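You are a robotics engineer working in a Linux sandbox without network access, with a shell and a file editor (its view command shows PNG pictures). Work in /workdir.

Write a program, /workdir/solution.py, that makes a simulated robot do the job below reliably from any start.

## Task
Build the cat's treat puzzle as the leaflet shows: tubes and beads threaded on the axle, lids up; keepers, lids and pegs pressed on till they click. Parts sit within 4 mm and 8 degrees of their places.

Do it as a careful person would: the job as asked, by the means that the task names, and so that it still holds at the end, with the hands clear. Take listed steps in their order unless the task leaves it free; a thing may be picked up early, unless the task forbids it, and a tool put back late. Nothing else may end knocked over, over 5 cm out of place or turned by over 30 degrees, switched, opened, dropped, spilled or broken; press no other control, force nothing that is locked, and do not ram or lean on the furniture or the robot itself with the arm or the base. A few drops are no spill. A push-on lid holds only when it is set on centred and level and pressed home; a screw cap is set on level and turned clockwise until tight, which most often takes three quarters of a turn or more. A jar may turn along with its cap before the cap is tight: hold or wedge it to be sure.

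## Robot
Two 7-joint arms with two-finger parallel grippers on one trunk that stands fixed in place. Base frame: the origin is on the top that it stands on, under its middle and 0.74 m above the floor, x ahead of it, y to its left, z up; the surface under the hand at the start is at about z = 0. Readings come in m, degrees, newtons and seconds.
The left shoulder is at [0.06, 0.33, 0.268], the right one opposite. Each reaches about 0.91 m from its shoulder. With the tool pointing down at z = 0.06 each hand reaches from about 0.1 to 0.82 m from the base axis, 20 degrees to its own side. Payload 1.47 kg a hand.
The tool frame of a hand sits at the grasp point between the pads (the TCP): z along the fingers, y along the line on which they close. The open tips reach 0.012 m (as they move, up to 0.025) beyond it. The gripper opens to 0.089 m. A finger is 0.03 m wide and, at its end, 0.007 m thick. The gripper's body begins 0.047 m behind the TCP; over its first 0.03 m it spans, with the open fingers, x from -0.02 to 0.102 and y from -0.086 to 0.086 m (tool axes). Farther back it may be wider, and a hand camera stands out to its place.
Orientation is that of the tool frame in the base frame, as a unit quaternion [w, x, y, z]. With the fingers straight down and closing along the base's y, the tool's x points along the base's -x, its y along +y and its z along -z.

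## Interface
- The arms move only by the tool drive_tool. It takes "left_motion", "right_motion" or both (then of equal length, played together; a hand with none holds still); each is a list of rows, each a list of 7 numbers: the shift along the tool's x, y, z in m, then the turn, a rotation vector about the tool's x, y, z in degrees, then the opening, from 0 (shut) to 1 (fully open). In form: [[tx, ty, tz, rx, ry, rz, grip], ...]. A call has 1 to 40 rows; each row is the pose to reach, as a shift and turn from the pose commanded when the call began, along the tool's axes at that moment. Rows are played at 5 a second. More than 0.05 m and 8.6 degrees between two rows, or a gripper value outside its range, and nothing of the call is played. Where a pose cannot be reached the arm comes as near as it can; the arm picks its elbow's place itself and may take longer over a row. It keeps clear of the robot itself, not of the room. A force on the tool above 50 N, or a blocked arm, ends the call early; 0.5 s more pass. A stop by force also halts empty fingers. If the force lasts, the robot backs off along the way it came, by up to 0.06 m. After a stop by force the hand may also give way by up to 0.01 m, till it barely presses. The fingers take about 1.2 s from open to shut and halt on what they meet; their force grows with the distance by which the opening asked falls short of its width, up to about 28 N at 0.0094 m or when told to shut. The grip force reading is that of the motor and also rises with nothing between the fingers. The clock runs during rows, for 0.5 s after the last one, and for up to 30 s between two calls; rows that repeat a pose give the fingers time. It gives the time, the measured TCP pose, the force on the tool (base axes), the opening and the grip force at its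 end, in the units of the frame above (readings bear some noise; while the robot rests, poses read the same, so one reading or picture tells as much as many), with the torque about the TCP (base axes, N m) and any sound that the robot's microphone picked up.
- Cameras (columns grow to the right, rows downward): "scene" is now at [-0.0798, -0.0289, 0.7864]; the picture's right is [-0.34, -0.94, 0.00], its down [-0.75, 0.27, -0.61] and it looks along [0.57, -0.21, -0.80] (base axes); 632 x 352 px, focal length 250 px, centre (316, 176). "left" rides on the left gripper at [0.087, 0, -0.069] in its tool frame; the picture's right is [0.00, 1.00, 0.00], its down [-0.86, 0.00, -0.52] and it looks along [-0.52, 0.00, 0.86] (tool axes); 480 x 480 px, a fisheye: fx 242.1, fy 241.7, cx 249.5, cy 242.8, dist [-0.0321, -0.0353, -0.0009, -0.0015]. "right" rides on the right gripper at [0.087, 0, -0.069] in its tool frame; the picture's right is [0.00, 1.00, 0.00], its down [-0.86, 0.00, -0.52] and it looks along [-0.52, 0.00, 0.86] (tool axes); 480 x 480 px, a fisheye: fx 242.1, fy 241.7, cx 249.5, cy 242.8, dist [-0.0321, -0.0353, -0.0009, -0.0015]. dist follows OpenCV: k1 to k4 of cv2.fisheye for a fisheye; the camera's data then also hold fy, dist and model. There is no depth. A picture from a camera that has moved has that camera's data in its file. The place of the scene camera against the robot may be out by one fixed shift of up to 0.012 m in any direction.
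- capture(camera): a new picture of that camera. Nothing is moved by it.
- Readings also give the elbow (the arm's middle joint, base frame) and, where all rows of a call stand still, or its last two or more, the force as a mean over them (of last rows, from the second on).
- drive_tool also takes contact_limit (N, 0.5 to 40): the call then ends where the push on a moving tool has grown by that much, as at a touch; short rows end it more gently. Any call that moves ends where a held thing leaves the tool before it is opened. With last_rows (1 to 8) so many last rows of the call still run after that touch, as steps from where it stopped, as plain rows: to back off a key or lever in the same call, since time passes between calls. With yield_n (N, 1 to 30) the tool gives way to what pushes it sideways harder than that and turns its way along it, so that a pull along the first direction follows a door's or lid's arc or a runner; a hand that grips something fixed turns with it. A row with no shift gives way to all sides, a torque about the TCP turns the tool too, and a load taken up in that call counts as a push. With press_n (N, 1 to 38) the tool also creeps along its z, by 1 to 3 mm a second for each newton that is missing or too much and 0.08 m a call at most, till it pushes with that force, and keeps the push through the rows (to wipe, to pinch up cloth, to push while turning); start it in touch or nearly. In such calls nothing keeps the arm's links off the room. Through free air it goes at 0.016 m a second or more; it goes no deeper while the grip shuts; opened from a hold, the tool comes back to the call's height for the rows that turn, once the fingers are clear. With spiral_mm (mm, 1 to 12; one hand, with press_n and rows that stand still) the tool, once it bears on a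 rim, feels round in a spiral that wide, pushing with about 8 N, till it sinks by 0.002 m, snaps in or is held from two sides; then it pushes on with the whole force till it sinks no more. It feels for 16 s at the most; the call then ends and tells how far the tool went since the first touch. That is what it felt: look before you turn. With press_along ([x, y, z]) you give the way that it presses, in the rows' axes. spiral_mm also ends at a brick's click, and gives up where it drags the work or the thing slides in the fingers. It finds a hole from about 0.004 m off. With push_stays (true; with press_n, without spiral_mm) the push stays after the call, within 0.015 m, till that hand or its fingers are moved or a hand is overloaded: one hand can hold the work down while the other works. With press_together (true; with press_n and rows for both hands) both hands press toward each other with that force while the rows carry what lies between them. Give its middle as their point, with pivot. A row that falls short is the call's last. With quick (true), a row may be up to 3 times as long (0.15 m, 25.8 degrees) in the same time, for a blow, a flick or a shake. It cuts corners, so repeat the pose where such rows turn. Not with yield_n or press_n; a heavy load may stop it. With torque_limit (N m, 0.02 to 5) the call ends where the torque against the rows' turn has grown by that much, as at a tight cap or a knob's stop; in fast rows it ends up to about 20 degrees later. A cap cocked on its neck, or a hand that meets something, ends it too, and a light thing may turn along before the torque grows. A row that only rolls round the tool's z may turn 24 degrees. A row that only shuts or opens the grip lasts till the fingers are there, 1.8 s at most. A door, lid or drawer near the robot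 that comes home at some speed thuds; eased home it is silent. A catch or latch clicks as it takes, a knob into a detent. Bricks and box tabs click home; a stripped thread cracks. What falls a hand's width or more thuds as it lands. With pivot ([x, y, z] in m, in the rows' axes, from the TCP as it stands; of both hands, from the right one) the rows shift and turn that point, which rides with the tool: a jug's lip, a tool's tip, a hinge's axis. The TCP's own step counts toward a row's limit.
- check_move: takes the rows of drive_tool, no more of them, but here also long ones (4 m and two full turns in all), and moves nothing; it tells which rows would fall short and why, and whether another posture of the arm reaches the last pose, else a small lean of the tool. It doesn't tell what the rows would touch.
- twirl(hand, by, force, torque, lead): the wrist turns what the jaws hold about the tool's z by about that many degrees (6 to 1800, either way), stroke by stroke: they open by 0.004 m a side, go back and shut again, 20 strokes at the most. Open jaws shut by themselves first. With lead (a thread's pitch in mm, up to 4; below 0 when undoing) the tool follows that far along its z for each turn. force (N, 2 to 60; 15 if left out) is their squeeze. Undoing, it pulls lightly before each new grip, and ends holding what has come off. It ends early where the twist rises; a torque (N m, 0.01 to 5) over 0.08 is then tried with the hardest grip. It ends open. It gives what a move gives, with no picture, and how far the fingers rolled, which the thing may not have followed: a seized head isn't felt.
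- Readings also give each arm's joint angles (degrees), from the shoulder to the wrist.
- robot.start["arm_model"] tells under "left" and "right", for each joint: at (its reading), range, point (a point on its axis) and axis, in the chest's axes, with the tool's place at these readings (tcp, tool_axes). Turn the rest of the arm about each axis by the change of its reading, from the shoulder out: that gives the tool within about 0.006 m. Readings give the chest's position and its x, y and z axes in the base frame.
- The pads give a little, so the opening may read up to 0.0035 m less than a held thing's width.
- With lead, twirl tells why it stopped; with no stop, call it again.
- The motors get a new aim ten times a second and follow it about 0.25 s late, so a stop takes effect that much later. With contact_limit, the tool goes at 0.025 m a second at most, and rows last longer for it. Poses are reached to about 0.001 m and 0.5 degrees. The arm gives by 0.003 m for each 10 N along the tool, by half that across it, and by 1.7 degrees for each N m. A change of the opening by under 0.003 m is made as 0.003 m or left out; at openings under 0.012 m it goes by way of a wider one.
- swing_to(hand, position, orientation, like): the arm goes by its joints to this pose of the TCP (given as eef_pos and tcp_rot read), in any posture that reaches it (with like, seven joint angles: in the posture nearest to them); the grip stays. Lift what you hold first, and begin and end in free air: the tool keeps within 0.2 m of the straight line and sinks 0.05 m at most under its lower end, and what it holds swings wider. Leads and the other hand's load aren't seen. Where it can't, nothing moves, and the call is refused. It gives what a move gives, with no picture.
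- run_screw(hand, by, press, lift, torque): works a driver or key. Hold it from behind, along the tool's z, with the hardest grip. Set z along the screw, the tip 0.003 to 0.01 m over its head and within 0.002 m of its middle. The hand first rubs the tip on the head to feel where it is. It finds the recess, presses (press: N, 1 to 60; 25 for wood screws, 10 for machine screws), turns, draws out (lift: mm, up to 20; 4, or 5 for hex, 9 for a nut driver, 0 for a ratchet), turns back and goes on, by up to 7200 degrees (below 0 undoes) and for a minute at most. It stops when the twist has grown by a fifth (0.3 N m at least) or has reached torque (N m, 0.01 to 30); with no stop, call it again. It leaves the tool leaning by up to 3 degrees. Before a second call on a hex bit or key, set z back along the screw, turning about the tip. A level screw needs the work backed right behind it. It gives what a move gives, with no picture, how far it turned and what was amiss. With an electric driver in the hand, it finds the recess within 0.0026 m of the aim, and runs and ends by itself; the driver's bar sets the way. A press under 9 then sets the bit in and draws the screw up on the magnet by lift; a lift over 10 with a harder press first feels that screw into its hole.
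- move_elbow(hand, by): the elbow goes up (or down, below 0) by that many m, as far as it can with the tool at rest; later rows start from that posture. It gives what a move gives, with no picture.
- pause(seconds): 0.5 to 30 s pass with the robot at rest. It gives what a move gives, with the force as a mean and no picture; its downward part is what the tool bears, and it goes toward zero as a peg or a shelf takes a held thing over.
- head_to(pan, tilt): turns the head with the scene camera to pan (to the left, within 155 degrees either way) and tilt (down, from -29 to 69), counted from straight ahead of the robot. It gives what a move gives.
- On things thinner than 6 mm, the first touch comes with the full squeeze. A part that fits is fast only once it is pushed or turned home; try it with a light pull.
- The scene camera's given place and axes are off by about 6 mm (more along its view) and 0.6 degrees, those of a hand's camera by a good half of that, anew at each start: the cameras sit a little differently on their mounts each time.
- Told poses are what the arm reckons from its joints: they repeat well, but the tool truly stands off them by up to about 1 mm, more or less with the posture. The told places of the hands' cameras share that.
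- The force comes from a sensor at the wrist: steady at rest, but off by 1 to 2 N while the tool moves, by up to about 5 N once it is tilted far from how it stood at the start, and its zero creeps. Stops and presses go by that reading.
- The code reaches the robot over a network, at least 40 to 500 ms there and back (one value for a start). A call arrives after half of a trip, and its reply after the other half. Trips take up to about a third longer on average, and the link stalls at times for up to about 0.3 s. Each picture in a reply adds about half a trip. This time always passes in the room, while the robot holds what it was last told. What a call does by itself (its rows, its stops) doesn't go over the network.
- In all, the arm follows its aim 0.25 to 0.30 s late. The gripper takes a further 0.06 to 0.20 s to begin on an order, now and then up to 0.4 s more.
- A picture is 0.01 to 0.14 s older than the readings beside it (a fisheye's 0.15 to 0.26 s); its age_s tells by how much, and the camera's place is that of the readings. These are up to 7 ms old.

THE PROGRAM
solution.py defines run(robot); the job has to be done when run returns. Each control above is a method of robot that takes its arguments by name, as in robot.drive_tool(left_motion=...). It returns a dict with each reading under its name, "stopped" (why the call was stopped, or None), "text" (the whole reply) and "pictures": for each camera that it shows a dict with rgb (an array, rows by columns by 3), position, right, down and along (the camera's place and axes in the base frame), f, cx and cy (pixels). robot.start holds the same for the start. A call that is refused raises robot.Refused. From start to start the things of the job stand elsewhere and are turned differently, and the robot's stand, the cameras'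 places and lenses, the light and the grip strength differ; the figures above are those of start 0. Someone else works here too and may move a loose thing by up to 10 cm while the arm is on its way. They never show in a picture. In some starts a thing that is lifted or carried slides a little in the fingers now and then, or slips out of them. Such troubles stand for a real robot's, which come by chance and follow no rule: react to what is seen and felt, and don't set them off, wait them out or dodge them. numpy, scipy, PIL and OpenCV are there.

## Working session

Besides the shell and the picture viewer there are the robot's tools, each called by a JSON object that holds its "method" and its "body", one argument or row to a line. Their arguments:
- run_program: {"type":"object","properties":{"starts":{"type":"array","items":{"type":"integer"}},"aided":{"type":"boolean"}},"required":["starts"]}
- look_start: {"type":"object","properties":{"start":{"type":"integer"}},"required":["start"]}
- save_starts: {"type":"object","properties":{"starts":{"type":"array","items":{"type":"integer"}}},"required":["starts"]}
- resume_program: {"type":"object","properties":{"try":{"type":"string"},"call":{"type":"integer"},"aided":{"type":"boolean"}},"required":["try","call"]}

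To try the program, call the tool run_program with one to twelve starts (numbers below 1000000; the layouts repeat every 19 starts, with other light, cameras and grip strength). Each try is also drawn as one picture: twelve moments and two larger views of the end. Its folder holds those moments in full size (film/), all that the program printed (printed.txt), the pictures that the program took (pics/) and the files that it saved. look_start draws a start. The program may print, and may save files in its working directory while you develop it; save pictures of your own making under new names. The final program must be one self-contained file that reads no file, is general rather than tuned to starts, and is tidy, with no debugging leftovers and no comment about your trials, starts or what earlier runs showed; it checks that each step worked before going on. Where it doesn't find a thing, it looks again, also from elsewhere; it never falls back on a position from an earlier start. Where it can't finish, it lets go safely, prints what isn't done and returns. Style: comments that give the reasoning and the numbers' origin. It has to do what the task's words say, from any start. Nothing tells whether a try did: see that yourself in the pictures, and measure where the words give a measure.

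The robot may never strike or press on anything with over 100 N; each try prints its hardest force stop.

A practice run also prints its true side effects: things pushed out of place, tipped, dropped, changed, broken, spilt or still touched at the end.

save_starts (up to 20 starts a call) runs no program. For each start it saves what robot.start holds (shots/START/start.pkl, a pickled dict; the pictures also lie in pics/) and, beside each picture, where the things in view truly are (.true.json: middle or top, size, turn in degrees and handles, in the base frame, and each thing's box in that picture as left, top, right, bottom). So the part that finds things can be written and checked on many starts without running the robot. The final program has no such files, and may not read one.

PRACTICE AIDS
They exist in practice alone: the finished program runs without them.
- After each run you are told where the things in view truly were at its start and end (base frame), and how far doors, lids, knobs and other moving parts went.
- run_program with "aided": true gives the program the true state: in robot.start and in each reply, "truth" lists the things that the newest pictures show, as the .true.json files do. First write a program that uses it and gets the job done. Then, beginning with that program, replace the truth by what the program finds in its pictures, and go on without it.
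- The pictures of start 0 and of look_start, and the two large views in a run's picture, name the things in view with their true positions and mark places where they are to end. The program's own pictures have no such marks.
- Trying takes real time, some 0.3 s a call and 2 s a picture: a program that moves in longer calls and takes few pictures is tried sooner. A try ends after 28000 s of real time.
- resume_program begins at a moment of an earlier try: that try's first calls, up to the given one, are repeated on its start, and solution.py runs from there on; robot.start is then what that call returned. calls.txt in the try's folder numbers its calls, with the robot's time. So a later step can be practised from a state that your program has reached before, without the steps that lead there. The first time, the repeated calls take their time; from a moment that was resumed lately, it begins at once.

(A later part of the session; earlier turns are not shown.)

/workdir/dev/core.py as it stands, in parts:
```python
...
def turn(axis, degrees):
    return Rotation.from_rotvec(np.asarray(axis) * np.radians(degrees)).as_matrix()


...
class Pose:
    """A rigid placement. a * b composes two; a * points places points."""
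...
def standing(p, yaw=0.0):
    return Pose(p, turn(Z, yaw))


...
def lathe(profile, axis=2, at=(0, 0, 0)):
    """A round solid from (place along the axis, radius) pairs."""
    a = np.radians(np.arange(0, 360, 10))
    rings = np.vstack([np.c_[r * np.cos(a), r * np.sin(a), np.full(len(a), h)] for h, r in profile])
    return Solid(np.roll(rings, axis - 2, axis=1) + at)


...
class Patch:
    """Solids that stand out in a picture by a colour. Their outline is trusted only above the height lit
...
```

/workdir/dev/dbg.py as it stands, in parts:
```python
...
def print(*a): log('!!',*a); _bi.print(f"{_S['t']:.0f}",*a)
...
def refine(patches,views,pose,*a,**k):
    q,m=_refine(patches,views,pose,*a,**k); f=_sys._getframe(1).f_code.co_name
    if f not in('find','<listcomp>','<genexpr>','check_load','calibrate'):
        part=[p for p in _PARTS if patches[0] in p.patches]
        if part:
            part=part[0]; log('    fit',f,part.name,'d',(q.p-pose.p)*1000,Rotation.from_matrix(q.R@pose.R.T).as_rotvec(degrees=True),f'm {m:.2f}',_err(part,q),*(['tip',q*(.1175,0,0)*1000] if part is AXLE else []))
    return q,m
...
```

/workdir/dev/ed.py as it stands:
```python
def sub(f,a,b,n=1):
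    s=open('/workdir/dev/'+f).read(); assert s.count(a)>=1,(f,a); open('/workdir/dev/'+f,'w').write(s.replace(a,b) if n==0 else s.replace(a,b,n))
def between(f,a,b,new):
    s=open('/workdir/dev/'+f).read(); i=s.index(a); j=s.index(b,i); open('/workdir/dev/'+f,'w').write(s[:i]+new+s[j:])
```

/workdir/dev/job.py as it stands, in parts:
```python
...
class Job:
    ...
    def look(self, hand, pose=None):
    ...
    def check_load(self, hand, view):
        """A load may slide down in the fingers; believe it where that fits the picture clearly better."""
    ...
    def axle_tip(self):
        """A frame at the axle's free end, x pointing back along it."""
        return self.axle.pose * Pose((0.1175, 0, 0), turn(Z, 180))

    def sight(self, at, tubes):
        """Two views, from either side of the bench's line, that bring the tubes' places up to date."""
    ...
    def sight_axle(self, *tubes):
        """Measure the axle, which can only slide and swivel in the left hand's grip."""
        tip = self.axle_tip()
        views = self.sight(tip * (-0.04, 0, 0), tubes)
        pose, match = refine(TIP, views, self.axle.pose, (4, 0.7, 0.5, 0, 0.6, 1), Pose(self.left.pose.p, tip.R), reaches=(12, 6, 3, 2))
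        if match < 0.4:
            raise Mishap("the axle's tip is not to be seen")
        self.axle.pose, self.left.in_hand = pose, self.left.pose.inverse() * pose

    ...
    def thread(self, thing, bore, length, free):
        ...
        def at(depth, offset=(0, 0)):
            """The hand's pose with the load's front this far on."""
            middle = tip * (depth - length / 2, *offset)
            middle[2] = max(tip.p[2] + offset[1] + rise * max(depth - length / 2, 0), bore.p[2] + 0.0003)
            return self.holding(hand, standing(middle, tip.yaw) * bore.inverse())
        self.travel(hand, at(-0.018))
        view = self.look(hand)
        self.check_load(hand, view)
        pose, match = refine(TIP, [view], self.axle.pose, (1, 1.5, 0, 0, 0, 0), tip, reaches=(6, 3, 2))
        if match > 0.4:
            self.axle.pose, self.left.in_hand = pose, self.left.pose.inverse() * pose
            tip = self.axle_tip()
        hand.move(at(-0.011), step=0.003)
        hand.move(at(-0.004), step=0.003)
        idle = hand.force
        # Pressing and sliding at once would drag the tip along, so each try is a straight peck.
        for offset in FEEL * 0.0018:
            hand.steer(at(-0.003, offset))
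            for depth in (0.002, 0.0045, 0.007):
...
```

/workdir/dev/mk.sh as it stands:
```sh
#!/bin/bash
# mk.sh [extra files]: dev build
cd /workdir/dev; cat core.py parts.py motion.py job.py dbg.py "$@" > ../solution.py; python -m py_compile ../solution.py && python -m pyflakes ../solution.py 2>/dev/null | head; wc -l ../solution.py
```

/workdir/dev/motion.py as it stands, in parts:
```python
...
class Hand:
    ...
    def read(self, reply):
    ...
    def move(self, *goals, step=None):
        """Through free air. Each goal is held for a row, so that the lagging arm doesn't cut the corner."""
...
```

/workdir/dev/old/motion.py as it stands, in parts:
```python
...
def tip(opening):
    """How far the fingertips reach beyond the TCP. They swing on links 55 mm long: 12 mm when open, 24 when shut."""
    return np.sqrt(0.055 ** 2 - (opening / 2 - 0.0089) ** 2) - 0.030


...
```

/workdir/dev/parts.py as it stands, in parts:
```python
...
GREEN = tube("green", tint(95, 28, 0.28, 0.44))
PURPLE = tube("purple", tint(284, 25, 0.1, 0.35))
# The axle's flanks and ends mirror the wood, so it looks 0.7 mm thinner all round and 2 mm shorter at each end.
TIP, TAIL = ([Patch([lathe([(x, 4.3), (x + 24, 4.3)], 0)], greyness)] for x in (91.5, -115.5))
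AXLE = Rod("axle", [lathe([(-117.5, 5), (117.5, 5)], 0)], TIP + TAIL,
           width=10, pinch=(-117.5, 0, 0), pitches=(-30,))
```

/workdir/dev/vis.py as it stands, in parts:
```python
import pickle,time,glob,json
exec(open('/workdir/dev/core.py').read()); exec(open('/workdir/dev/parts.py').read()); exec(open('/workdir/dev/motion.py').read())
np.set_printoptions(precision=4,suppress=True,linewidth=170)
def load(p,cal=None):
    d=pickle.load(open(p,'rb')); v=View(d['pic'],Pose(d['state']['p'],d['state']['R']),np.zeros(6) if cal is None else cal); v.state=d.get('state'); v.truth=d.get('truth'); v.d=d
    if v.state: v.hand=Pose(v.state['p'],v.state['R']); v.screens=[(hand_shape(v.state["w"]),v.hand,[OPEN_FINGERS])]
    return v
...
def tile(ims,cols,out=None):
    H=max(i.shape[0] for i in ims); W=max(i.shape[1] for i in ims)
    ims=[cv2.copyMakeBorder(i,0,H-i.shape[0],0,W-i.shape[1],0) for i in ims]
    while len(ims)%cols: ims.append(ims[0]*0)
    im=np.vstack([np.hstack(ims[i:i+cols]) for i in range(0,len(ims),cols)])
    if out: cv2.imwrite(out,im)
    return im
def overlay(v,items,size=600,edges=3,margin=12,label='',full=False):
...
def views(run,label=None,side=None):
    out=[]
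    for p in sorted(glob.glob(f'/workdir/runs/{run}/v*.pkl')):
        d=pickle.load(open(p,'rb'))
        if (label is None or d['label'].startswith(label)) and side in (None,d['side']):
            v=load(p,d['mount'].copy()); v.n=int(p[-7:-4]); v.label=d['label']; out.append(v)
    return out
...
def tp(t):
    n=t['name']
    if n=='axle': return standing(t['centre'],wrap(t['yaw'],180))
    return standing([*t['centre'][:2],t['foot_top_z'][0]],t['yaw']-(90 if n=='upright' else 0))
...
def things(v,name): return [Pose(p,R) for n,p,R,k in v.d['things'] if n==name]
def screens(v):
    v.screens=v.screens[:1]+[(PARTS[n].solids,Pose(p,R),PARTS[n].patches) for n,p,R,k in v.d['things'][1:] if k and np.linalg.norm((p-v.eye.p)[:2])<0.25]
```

View /workdir/v/a.png

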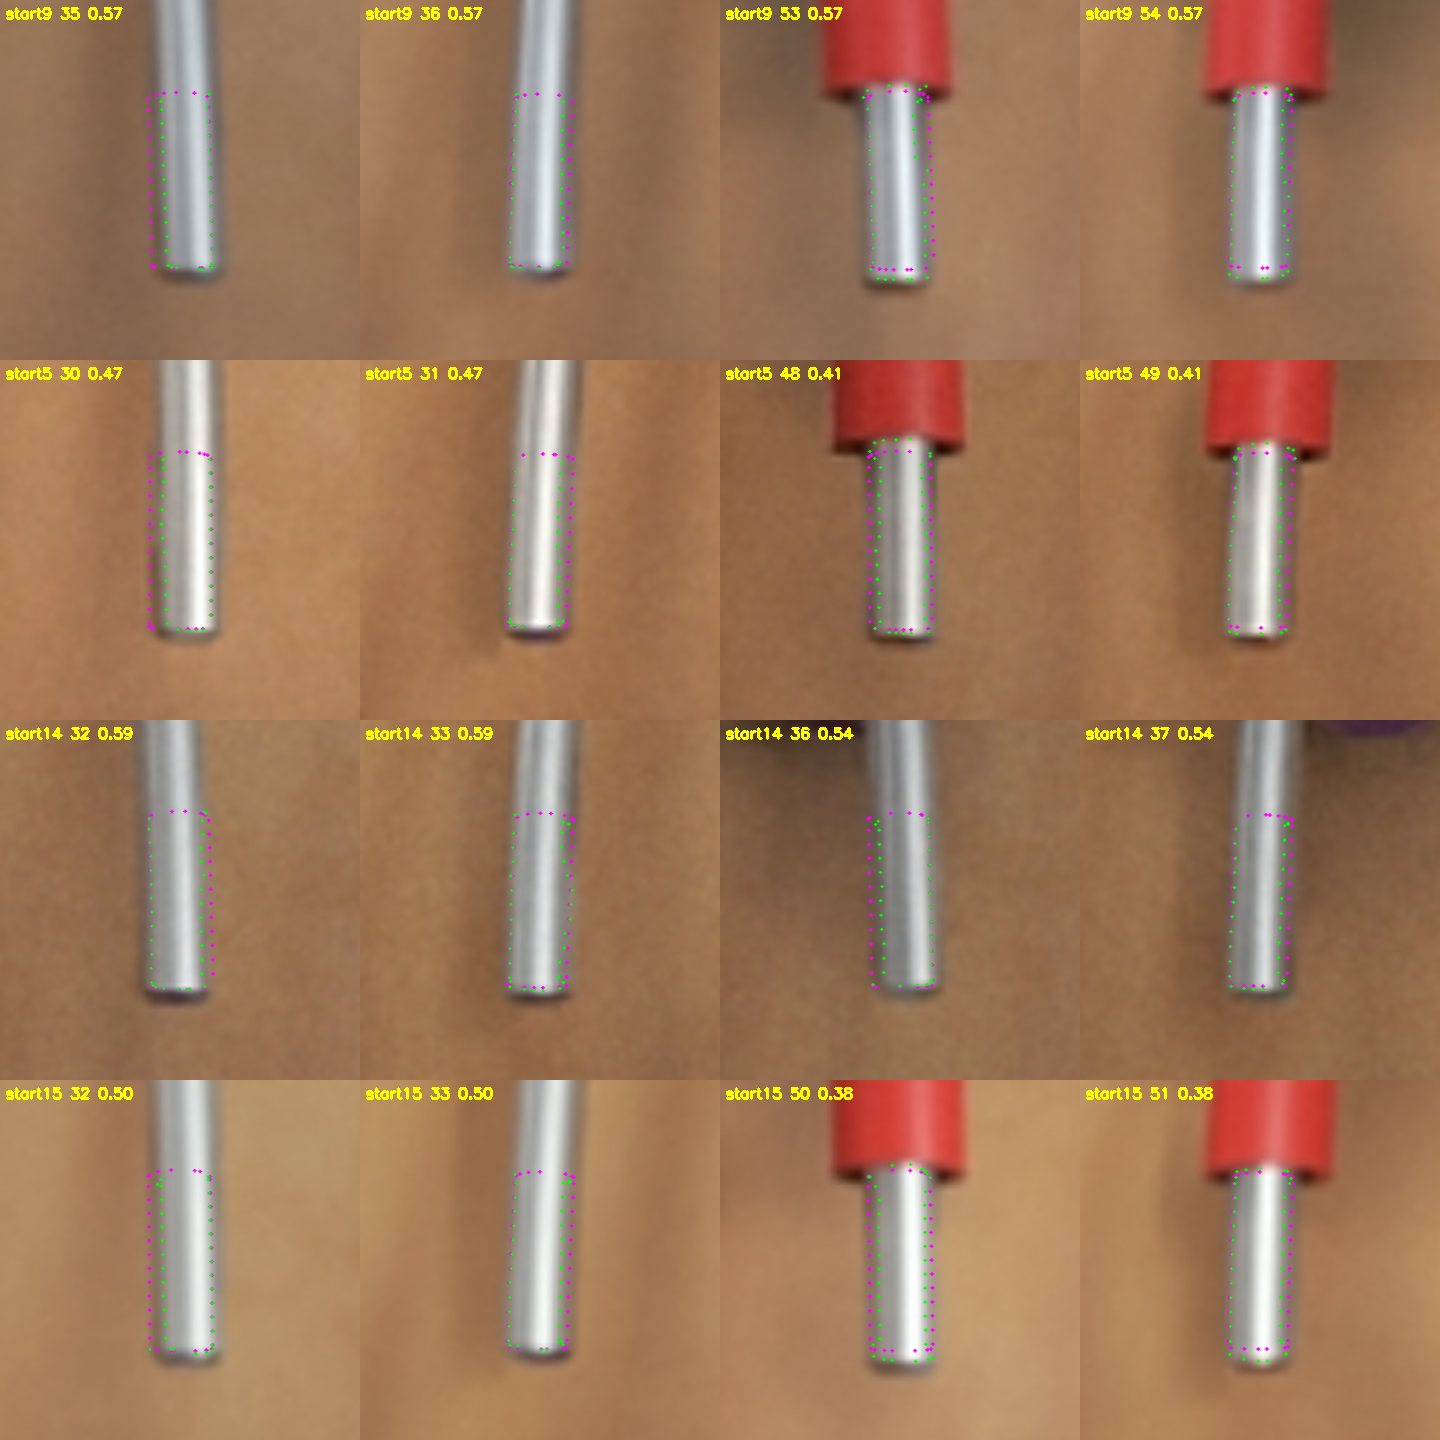

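```bash
cd /workdir/dev; cat > t31.py <<'E'
exec(open('vis.py').read())
D=[]
for run in ['013_start9','013_start5','013_start14','013_start15','012_start4','012_start5','012_start6','012_start14','012_start15']:
    V=views(run,'sight_axle')
    for k,(a,b) in enumerate(zip(V[::2],V[1::2])):
        if 'centre' in a.label or run[:3]=='012': continue
        screens(a); screens(b)
        t=[t for t in b.truth if t['name']=='axle'][0]
        D.append((run,k,a,b,tp(t),t['foot_top_z']))
for r in (3.3,3.6,3.9):
    TIP=[Patch([lathe([(80,r),(115.5,r)],0)],greyness,covers=[lathe([(-92,5),(92,5)],0)])]
    E=[]
    for run,k,a,b,T,z in D:
        P=things(b,'axle')[0]; tip=P*Pose((0.1175,0,0),turn(Z,180))
        P=standing([*P.p[:2],T.p[2]],T.yaw)
        q,m=refine(TIP,[a,b],P,(4,.7,.5,0,.6,1),Pose(P*(-.1175,0,0),tip.R),reaches=(12,6,3,2))
        e=T.R.T@(q*(.1175,0,0)-T*(.1175,0,0))*1000
        zt=(z[0]+.005) if k>1 else T.p[2]
        E.append((m,e[0],e[1],(q*(.1175,0,0))[2]*1000-zt*1000))
    E=np.array(E); print(r,E.mean(0).round(2),E.std(0).round(2),E[:,0].min())
    if r==3.6: print(E.round(2))
E
python t31.py
```

```text
3.3 [ 0.14 -1.02 -0.38  0.98] [0.32 2.1  0.67 1.24] 0.0
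3.6 [ 0.06 -1.18 -0.12  0.81] [0.19 2.15 0.85 1.14] 0.0
[[ 0.    3.13  0.43 -0.  ]
 [ 0.   -3.33 -0.3  -0.  ]
 [ 0.   -1.68  0.35 -0.  ]
 [ 0.   -2.89 -0.44 -0.  ]
 [ 0.   -2.19  0.87  1.  ]
 [ 0.   -3.39  0.09  2.  ]
 [ 0.    4.27 -0.38 -0.  ]
 [ 0.   -2.69  0.26 -0.  ]
 [ 0.   -1.62  0.18 -0.  ]
 [ 0.   -2.32 -0.59 -0.  ]
 [ 0.   -1.32  0.07 -0.  ]
 [ 0.   -2.56 -0.42  1.  ]
 [ 0.    3.97 -0.05 -0.  ]
 [ 0.   -2.06 -1.08 -0.  ]
 [ 0.5  -1.13 -1.94  2.1 ]
 [ 0.   -2.24 -1.34  1.  ]
 [ 0.83 -0.02 -0.6  -0.61]
 [ 0.   -1.81  2.73  3.  ]
 [ 0.    1.67 -0.49 -0.  ]
 [ 0.   -2.91  0.1  -0.  ]
 [ 0.   -1.22  0.47  2.  ]
 [ 0.   -2.39 -0.28  3.  ]
 [ 0.   -1.58  0.12  2.  ]
 [ 0.   -1.96 -0.73  3.  ]]
3.9 [ 0.08 -1.09 -0.12  1.07] [0.27 2.1  0.81 1.55] 0.0
```

```bash
cd /workdir/dev; sed -i 's/^    E=\[\]/    E=[]; AXLE.patches.append(TIP[0])/' t31.py; python t31.py
```

```text
3.3 [ 1.   -0.26 -0.56  2.8 ] [0.01 0.44 0.95 0.7 ] 0.9811320754716981
3.6 [ 0.98 -0.29 -0.57  2.54] [0.03 0.46 0.96 0.76] 0.9056603773584906
[[ 1.   -1.33 -1.15  2.71]
 [ 1.   -0.76 -1.67  3.66]
 [ 1.   -0.61 -1.4   2.87]
 [ 1.   -0.84 -1.41  1.75]
 [ 1.   -0.71 -1.15  3.62]
 [ 1.   -1.06 -0.64  2.46]
 [ 0.95 -0.1  -0.23  3.02]
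 [ 0.97 -0.45  0.27  2.26]
 [ 0.96 -0.39  0.17  1.81]
 [ 1.   -0.43  0.79  2.53]
 [ 1.   -0.21  0.55  2.39]
 [ 0.95 -0.65  1.05  2.1 ]
 [ 0.95  0.05 -2.5   2.07]
 [ 1.   -0.14 -0.35  3.42]
 [ 1.    0.43 -1.62  2.66]
 [ 0.91  0.22 -1.51  0.92]
 [ 0.96 -0.   -1.93  0.48]
 [ 1.    0.45 -1.67  2.75]
 [ 1.   -0.23 -0.27  3.15]
 [ 1.   -0.64  0.02  2.97]
 [ 1.    0.08  0.    3.45]
 [ 1.    0.19  0.41  3.18]
 [ 1.    0.06  0.45  2.35]
 [ 1.    0.18 -0.    2.37]]
3.9 [ 0.85 -0.39 -0.67  1.8 ] [0.11 0.45 0.96 0.84] 0.5862068965517241
```

```bash
cd /workdir/dev; cat > x.py <<'E'
from ed import *
between('parts.py',"# The axle's flanks",'AXLE = Rod','''# Steel mirrors the wood, so only the axle's highlight stands out: 7 mm wide, 2.5 mm above its line, 2 mm short of its ends.
TIP, TAIL = ([Patch([lathe([(80 * end, 3.4), (115.5 * end, 3.4)], 0, (0, 0, 2.5))], greyness, covers=[lathe([(-92, 7), (92, 7)], 0)])]
             for end in (1, -1))
''')
sub('job.py','''        tip = self.axle_tip()
        views = self.sight(tip * (-0.04, 0, 0), tubes)
        pose, match = refine(TIP, views, self.axle.pose, (4, 0.7, 0.5, 0, 0.6, 1), Pose(self.left.pose.p, tip.R), reaches=(12, 6, 3, 2))
        if match < 0.4:''','''        tip = self.axle_tip()
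        views = self.sight(tip * (-0.04, 0, 0), tubes)
        pose, match = refine(TIP, views, self.axle.pose, (4, 0.5, 0.3, 0, 0.6, 1), Pose(self.left.pose.p, tip.R), reaches=(12, 6, 3, 2))
        if match < 0.5:''')
sub('job.py','''        if match > 0.4:
            self.axle.pose, self.left''','''        if match > 0.6:
            self.axle.pose, self.left''')
E
python x.py; ./mk.sh; cat > t32.py <<'E'
exec(open('vis.py').read())
for run in ['013_start9','013_start5','013_start14','013_start15']:
    for v in views(run,'thread<thread_tube'):
        screens(v); t=[t for t in v.truth if t['name']=='axle'][0]; T=tp(t)
        P=things(v,'axle')[0]; tip=P*Pose((0.1175,0,0),turn(Z,180))
        q,m=refine(TIP,[v],P,(1,1.5,0,0,0,0),tip,reaches=(6,3,2))
        print(run,v.n,f'{m:.2f}',(T.R.T@(q*(.1175,0,0)-T*(.1175,0,0))*1000).round(1),(tip.R.T@(q.p-P.p)*1000).round(1))
E
python t32.py
```

```text
1426 ../solution.py
013_start9 38 0.41 [-2.7 -1.4  0.1] [-0.4 -0.8  0. ]
013_start9 47 1.00 [-0.3 -1.2  2.3] [-2.6 -0.8  0. ]
013_start9 56 0.98 [ 0.5 -0.4 -0.4] [-2.7 -0.6  0. ]
013_start5 33 0.42 [-1.9 -0.7 -0.2] [-0.8  0.6  0. ]
013_start5 42 0.55 [ 0.7  0.3 -0.9] [-3.2  0.7  0. ]
013_start14 35 0.42 [-2.3 -1.5 -1. ] [-0.4  0.5  0. ]
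013_start14 44 0.28 [-3.1 -2.8 -2.2] [0.6 0.4 0. ]
013_start15 35 0.42 [-1.4 -0.1 -0.5] [-1.6 -0.5  0. ]
013_start15 44 0.56 [0.3 2.1 1.5] [-2.1 -0.2  0. ]
```

```bash
cd /workdir/dev; cat > x.py <<'E'
from ed import *
between('job.py','''        view = self.look(hand)
        self.check_load(hand, view)
        pose, match = refine(TIP''','        hand.move(at(-0.011)','''        self.check_load(hand, self.look(hand))
''')
E
python x.py
cat > rs.sh <<'E'
#!/bin/bash
# rs.sh RUN STEP [more extra lines]
cd /workdir/dev; f=$(ls ../runs/$1/ck$2_c*.pkl); python - "$f" > extra.py <<'P'
import pickle,sys,json
d=pickle.load(open(sys.argv[1],'rb'))
print('RESUME=',repr(json.loads(json.dumps(d,default=lambda o:o.tolist()))))
P
[ -n "$3" ] && echo "$3" >> extra.py; ./mk.sh extra.py; echo $f
E
chmod +x rs.sh; ./rs.sh 013_start9 16; sed -n 318,324p ../runs/013_start9/calls.txt | cut -c1-150
```

```text
1422 ../solution.py
../runs/013_start9/ck16_c321.pkl
318 604.6 s drive_tool
319 606.0 s drive_tool
320 607.5 s drive_tool
321 609.4 s drive_tool
322 611.9 s drive_tool
323 613.3 s pause
324 613.5 s capture
```

{"method": "resume_program", "body": {
  "try": "013_start9",
  "call": 321,
  "aided": true
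}}

```text
start 9: the program ran to its end; ended at 715 s after 53 calls; force stops 0; side effects: cz tube1 is still touched; picture: runs/014_start9/film.png
truly, at the start (base frame, m): cat puzzle base middle [0.538, -0.211, 0.021], turned 70.0 degrees; upright middle [0.449, -0.631, 0.072], turned 92.0 degrees; upright middle [0.529, -0.629, 0.072], turned -88.0 degrees; axle middle [0.541, 0.043, 0.023], turned -8.0 degrees; orange treat tube middle [0.552, 0.122, 0.052], turned 82.0 degrees; green treat tube middle [0.453, 0.135, 0.052], turned 82.0 degrees; purple treat tube middle [0.651, 0.109, 0.052], turned 82.0 degrees; spacer bead middle [0.639, -0.635, 0.018], turned 92.0 degrees; spacer bead middle [0.637, -0.575, 0.018], turned 92.0 degrees; paw cup middle [0.634, -0.485, 0.025], turned 92.0 degrees; axle keeper middle [0.446, -0.561, 0.016], turned 92.0 degrees; axle keeper middle [0.526, -0.559, 0.016], turned 92.0 degrees; tube lid middle [0.663, 0.198, 0.015], turned 82.0 degrees; tube lid middle [0.564, 0.211, 0.015], turned 82.0 degrees; tube lid middle [0.465, 0.224, 0.015], turned 82.0 degrees; maze peg middle [0.435, -0.506, 0.03], turned 92.0 degrees
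truly, at the end (base frame, m): cat puzzle base middle [0.538, -0.211, 0.021], turned 70.0 degrees; upright middle [0.452, -0.303, 0.079], turned 70.0 degrees; upright middle [0.529, -0.086, 0.079], turned -110.0 degrees; axle middle [0.321, 0.246, 0.285], turned -80.0 degrees; orange treat tube middle [0.334, 0.173, 0.265], turned 100.0 degrees; green treat tube middle [0.321, 0.247, 0.266], turned 100.0 degrees; purple treat tube middle [0.307, 0.322, 0.264], turned 100.0 degrees; spacer bead middle [0.328, 0.21, 0.285], turned 10.0 degrees; spacer bead middle [0.314, 0.284, 0.284], turned 10.0 degrees; paw cup middle [0.634, -0.485, 0.025], turned 92.0 degrees; axle keeper middle [0.446, -0.561, 0.016], turned 92.0 degrees; axle keeper middle [0.526, -0.559, 0.016], turned 92.0 degrees; tube lid middle [0.663, 0.198, 0.015], turned 82.0 degrees; tube lid middle [0.564, 0.211, 0.015], turned 82.0 degrees; tube lid middle [0.465, 0.224, 0.015], turned 82.0 degrees; maze peg middle [0.435, -0.506, 0.03], turned 92.0 degrees
706 hang_axle: the green tube doesn't go in
715  in run
    try: _run(r)
         ~~~~^^^
  File "solution.py", line 1322, in run
    job.build()
    ~~~~~~~~~^^
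  File "solution.py", line 1307, in build
    self.attempt(self.hang_axle)
    ~~~~~~~~~~~~^^^^^^^^^^^^^^^^
  File "solution.py", line 1409, in _att
    return _attempt(j,step,*a)
  File "solution.py", line 1280, in attempt
    self.recover()
    ~~~~~~~~~~~~^^
  File "solution.py", line 1287, in recover
    self.set_down(hand, hand.load.taken_from)
    ~~~~~~~~~~~~~^^^^^^^^^^^^^^^^^^^^^^^^^^^^
  File "solution.py", line 967, in set_down
    self.travel(hand, goal.shifted(0.04 * Z))
    ~~~~~~~~~~~^^^^^^^^^^^^^^^^^^^^^^^^^^^^^^
  File "solution.py", line 774, in travel
    hand.move(*next(routes()), goal)
    ~~~~~~~~~^^^^^^^^^^^^^^^^^^^^^^^
  File "solution.py", line 649, in move
    raise Mishap(f"the {self.side} arm fell short")
<run_path>.Mishap: the right arm fell short

715 end 53 calls 305 pics
```

```bash
cd /workdir/runs; cut -c1-220 014_start9/log.txt
```

```text
     0 c0 STEP 16 centre_axle
   613 c3   pic 301 r approach<take<centre_axle
   613 c3       truth cat puzzle base [0.538, -0.211, 0.021] yaw 70.0 tilt 0
   613 c3       truth upright [0.452, -0.303, 0.079] yaw 70.0 tilt 0
   613 c3       truth upright [0.529, -0.086, 0.079] yaw -109.0 tilt 0
   613 c3       truth axle [0.315, 0.271, 0.065] yaw -79.0 tilt 1
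   613 c3       truth orange treat tube [0.333, 0.183, 0.044] yaw 101.0 tilt 1
   613 c3       truth green treat tube [0.319, 0.257, 0.044] yaw 101.0 tilt 1
   613 c3       truth purple treat tube [0.304, 0.33, 0.045] yaw 101.0 tilt 1
   613 c3       truth spacer bead [0.325, 0.22, 0.063] yaw 11.0 tilt 91
   613 c3       truth spacer bead [0.311, 0.293, 0.064] yaw 11.0 tilt 91
   613 c3       truth paw cup [0.634, -0.485, 0.025] yaw 92.0 tilt 0
   613 c3       truth axle keeper [0.446, -0.561, 0.016] yaw 92.0 tilt 0
   613 c3       truth axle keeper [0.526, -0.559, 0.016] yaw 92.0 tilt 0
   613 c3       truth tube lid [0.663, 0.198, 0.015] yaw 82.0 tilt 0
   613 c3       truth tube lid [0.564, 0.211, 0.015] yaw 82.0 tilt 0
   613 c3       truth tube lid [0.465, 0.224, 0.015] yaw 82.0 tilt 0
   613 c3       truth maze peg [0.435, -0.506, 0.03] yaw 92.0 tilt 0
   613 c3     fit check orange tube d [-1.6 -2.1  0. ] [0.  0.  0.6] m 0.87 vs truth [-0.5  0.2  0.  -0.1]
   618 c5     touch close_on<take<centre_a short -0.6 [332.6 183.1  55.4] F [ 0.4 -0.8 -0.8]
   620 c6     grip 0.000 w 0.04 F [ 0.3 -1.1 -0.4] J [ 56  27   4 116  27  24 -65]
   622 c7     grip 0.020 w 0.0196 F [0.8 0.2 0.5] J [  -6  -23  -31  166   22   49 -130]
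   625 c9     grip 0.000 w 0.0099 F [ 0.7 -0.1  0.5] J [  -7  -22  -33  165   21   50 -132]
   629 c11     grip 0.030 w 0.0297 F [0.6 0.2 0.4] J [  -6  -23  -31  166   22   49 -130]
   633 c13     grip 0.052 w 0.0515 F [ 0.5 -1.  -0.7] J [ 56  28   4 116  27  24 -65]
   640 c15 STEP 17 hang_axle
   643 c18   pic 302 r sight<hang_axle
   643 c18       truth axle [0.319, 0.255, 0.063] yaw -79.0 tilt 7
   647 c21   pic 303 r sight<hang_axle
   647 c21     fit sight purple tube d [-0.3 -5.3  0. ] [ 0.   0.  -0.2] m 0.79 vs truth [-0.4  0.5  0.  -0. ]
   647 c21     fit sight green tube d [ 1.  -5.1  0. ] [0.  0.  0.6] m 0.90 vs truth [-0.5 -0.1  0.  -0.3]
   647 c21     fit sight orange tube d [-0.3 -0.5  0. ] [0.  0.  2.4] m 0.88 vs truth [-0.8 -0.3  0.   2.3]
   647 c21     fit hang_axle axle d [ 0.1 -0.7 -0.1] [ 0.  0. -0.] m 0.45 true z [0.058, 0.069] vs truth [-0.4  1.2  1.3 -0.1] tip [340.9 140.8  64.3]
   652 c24   pic 304 r approach<take<hang_axle
   652 c24     fit check green tube d [-0.4 -0.3  0. ] [ 0.   0.  -9.5] m 0.73 vs truth [-0.9 -0.4  0.  -9.5]
   658 c26     touch close_on<take<hang_axl short 0.2 [318.4 256.9  56.2] F [-0.2 -0.9 -0.4]
   659 c27     grip 0.000 w 0.0396 F [ 0.  -1.1 -0.2] J [ 72  45  -8  82   7  54 -29]
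   668 c30   pic 305 r carry_over<hang_axle
   668 c30       truth axle [0.488, -0.196, 0.177] yaw -100.0 tilt 5
   668 c30       truth orange treat tube [0.474, -0.269, 0.156] yaw 80.0 tilt 0
   668 c30       truth green treat tube [0.488, -0.195, 0.158] yaw 80.0 tilt 0
   668 c30       truth purple treat tube [0.501, -0.12, 0.156] yaw 80.0 tilt 1
   668 c30       truth spacer bead [0.481, -0.232, 0.176] yaw -10.0 tilt 90
   668 c30       truth spacer bead [0.495, -0.158, 0.176] yaw -10.0 tilt 90
   668 c30     load green tube slid [0. 0. 0.] refit [ -2.8  -1.6 -10.2] m 0.39 vs truth [-0.4  0.2  0.  -9.8]
   668 c30     fit check_base base d [ 0.1 -0.4  0. ] [ 0.  0. -0.] m 1.00 vs truth [-0.6  0.1 -0.5  0.5]
   672 c32    STOP stopped in row 11 (right hand): the force on the tool changed by as mu None drive<touch<lower<hang_axle
   672 c32     touch lower<hang_axle short 29.4 [ 491.2 -193.3  139.9] F [ 0.  -1.1 -0.9]
   678 c35    STOP stopped in row 12 (right hand): the force on the tool changed by as mu None drive<touch<lower<hang_axle
   678 c35     touch lower<hang_axle short 29.2 [ 492.6 -192.6  139.7] F [ 0.2 -0.9 -0.8]
   683 c38    STOP stopped in row 11 (right hand): the force on the tool changed by as mu None drive<touch<lower<hang_axle
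   683 c38     touch lower<hang_axle short 29.1 [ 491.2 -191.4  139.6] F [-0.5 -1.1 -0.2]
   689 c41    STOP stopped in row 11 (right hand): the force on the tool changed by as mu None drive<touch<lower<hang_axle
   689 c41     touch lower<hang_axle short 30.0 [ 490.2 -191.9  140.5] F [-0.1 -1.1 -1. ]
   694 c44    STOP stopped in row 11 (right hand): the force on the tool changed by as mu None drive<touch<lower<hang_axle
   694 c44     touch lower<hang_axle short 28.9 [ 488.4 -193.4  139.4] F [ 0.  -0.9 -1.9]
   700 c47    STOP stopped in row 11 (right hand): the force on the tool changed by as mu None drive<touch<lower<hang_axle
   700 c47     touch lower<hang_axle short 29.7 [ 489.4 -194.9  140.2] F [ 0.2 -0.7 -0.8]
   705 c50    STOP stopped in row 11 (right hand): the force on the tool changed by as mu None drive<touch<lower<hang_axle
   705 c50     touch lower<hang_axle short 29.7 [ 491.7 -194.5  140.2] F [ 0.4 -0.9 -1.2]
   706 c51 !! hang_axle: the green tube doesn't go in
   715 c53 !!  in run
    try: _run(r)
         ~~~~^^^
  File "solution.py", line 1322, in run
    job.build()
    ~~~~~~~~~^^
  File "solution.py", line 1307, in build
    self.attempt(self.hang_axle)
    ~~~~~~~~~~~~^^^^^^^^^^^^^^^^
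  File "solution.py", line 1409, in _att
    return _attempt(j,step,*a)
  File "solution.py", line 1280, in attempt
    self.recover()
    ~~~~~~~~~~~~^^
  File "solution.py", line 1287, in recover
    self.set_down(hand, hand.load.taken_from)
    ~~~~~~~~~~~~~^^^^^^^^^^^^^^^^^^^^^^^^^^^^
  File "solution.py", line 967, in set_down
    self.travel(hand, goal.shifted(0.04 * Z))
    ~~~~~~~~~~~^^^^^^^^^^^^^^^^^^^^^^^^^^^^^^
  File "solution.py", line 774, in travel
    hand.move(*next(routes()), goal)
    ~~~~~~~~~^^^^^^^^^^^^^^^^^^^^^^^
  File "solution.py", line 649, in move
    raise Mishap(f"the {self.side} arm fell short")
<run_path>.Mishap: the right arm fell short

   715 c53 !! end 53 calls 305 pics
```

View /workdir/runs/014_start9/film.png

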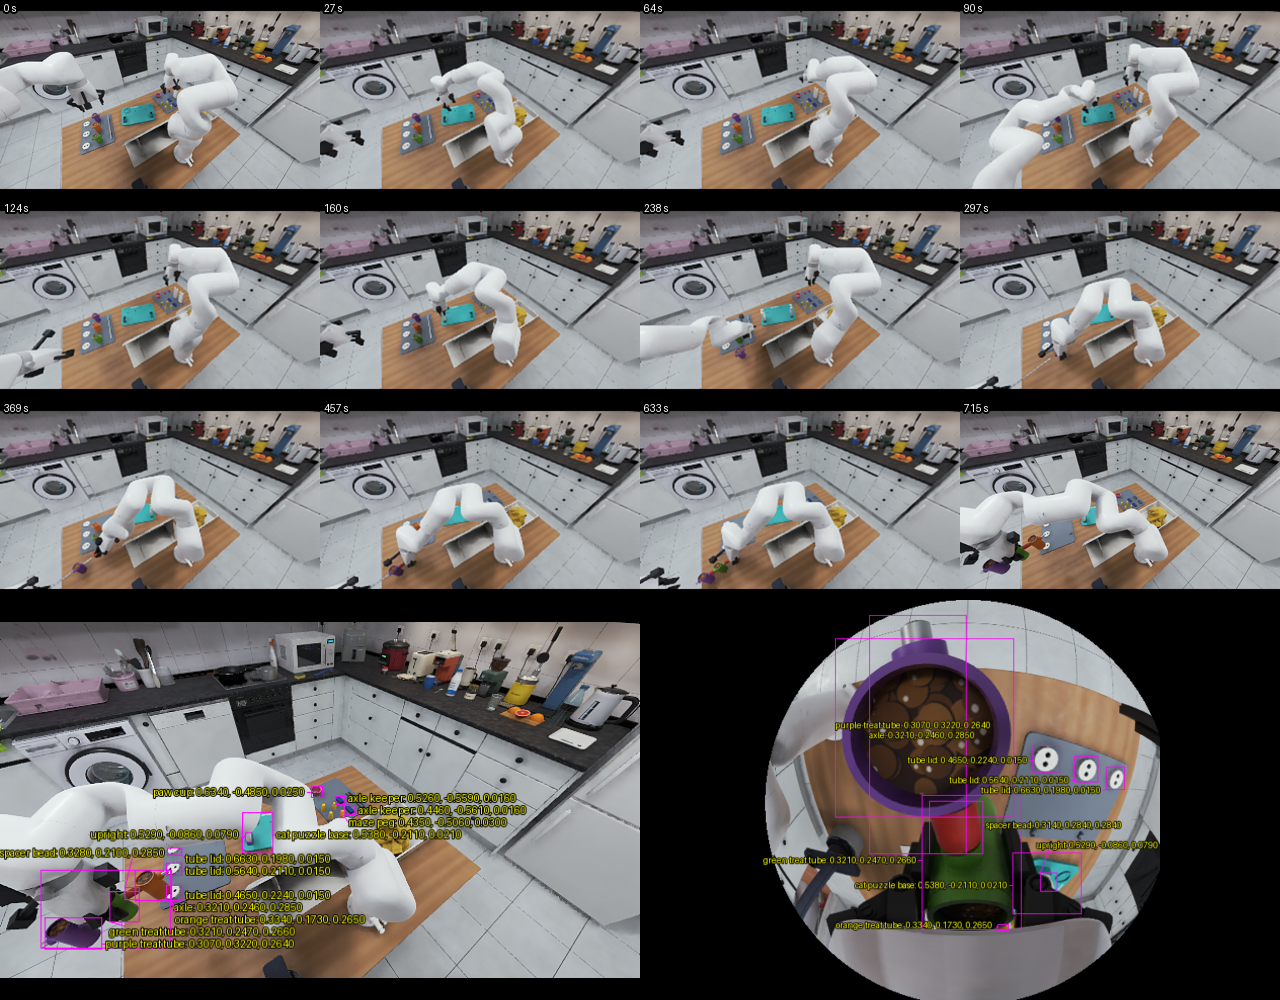

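```bash
cd /workdir/dev; cat > t33.py <<'E'
exec(open('vis.py').read())
V=views('014_start9'); ims=[]
a,b=V[1],V[2]
P=things(V[3],'axle')[0]
for v in (a,b):
    screens(v); ims.append(overlay(v,[(p,P) for p in AXLE.patches],700,2,16,'',))
ims.append(overlay(V[3],[(GREEN.patches[0],things(V[3],'green tube')[0])],700,2,full=True))
ims.append(overlay(V[4],[(PURPLE.patches[0],things(V[4],'purple tube')[0])],700,0,full=True))
tile(ims,2,'/workdir/v/a.png')
E
python t33.py
```

```text
(no output)
```

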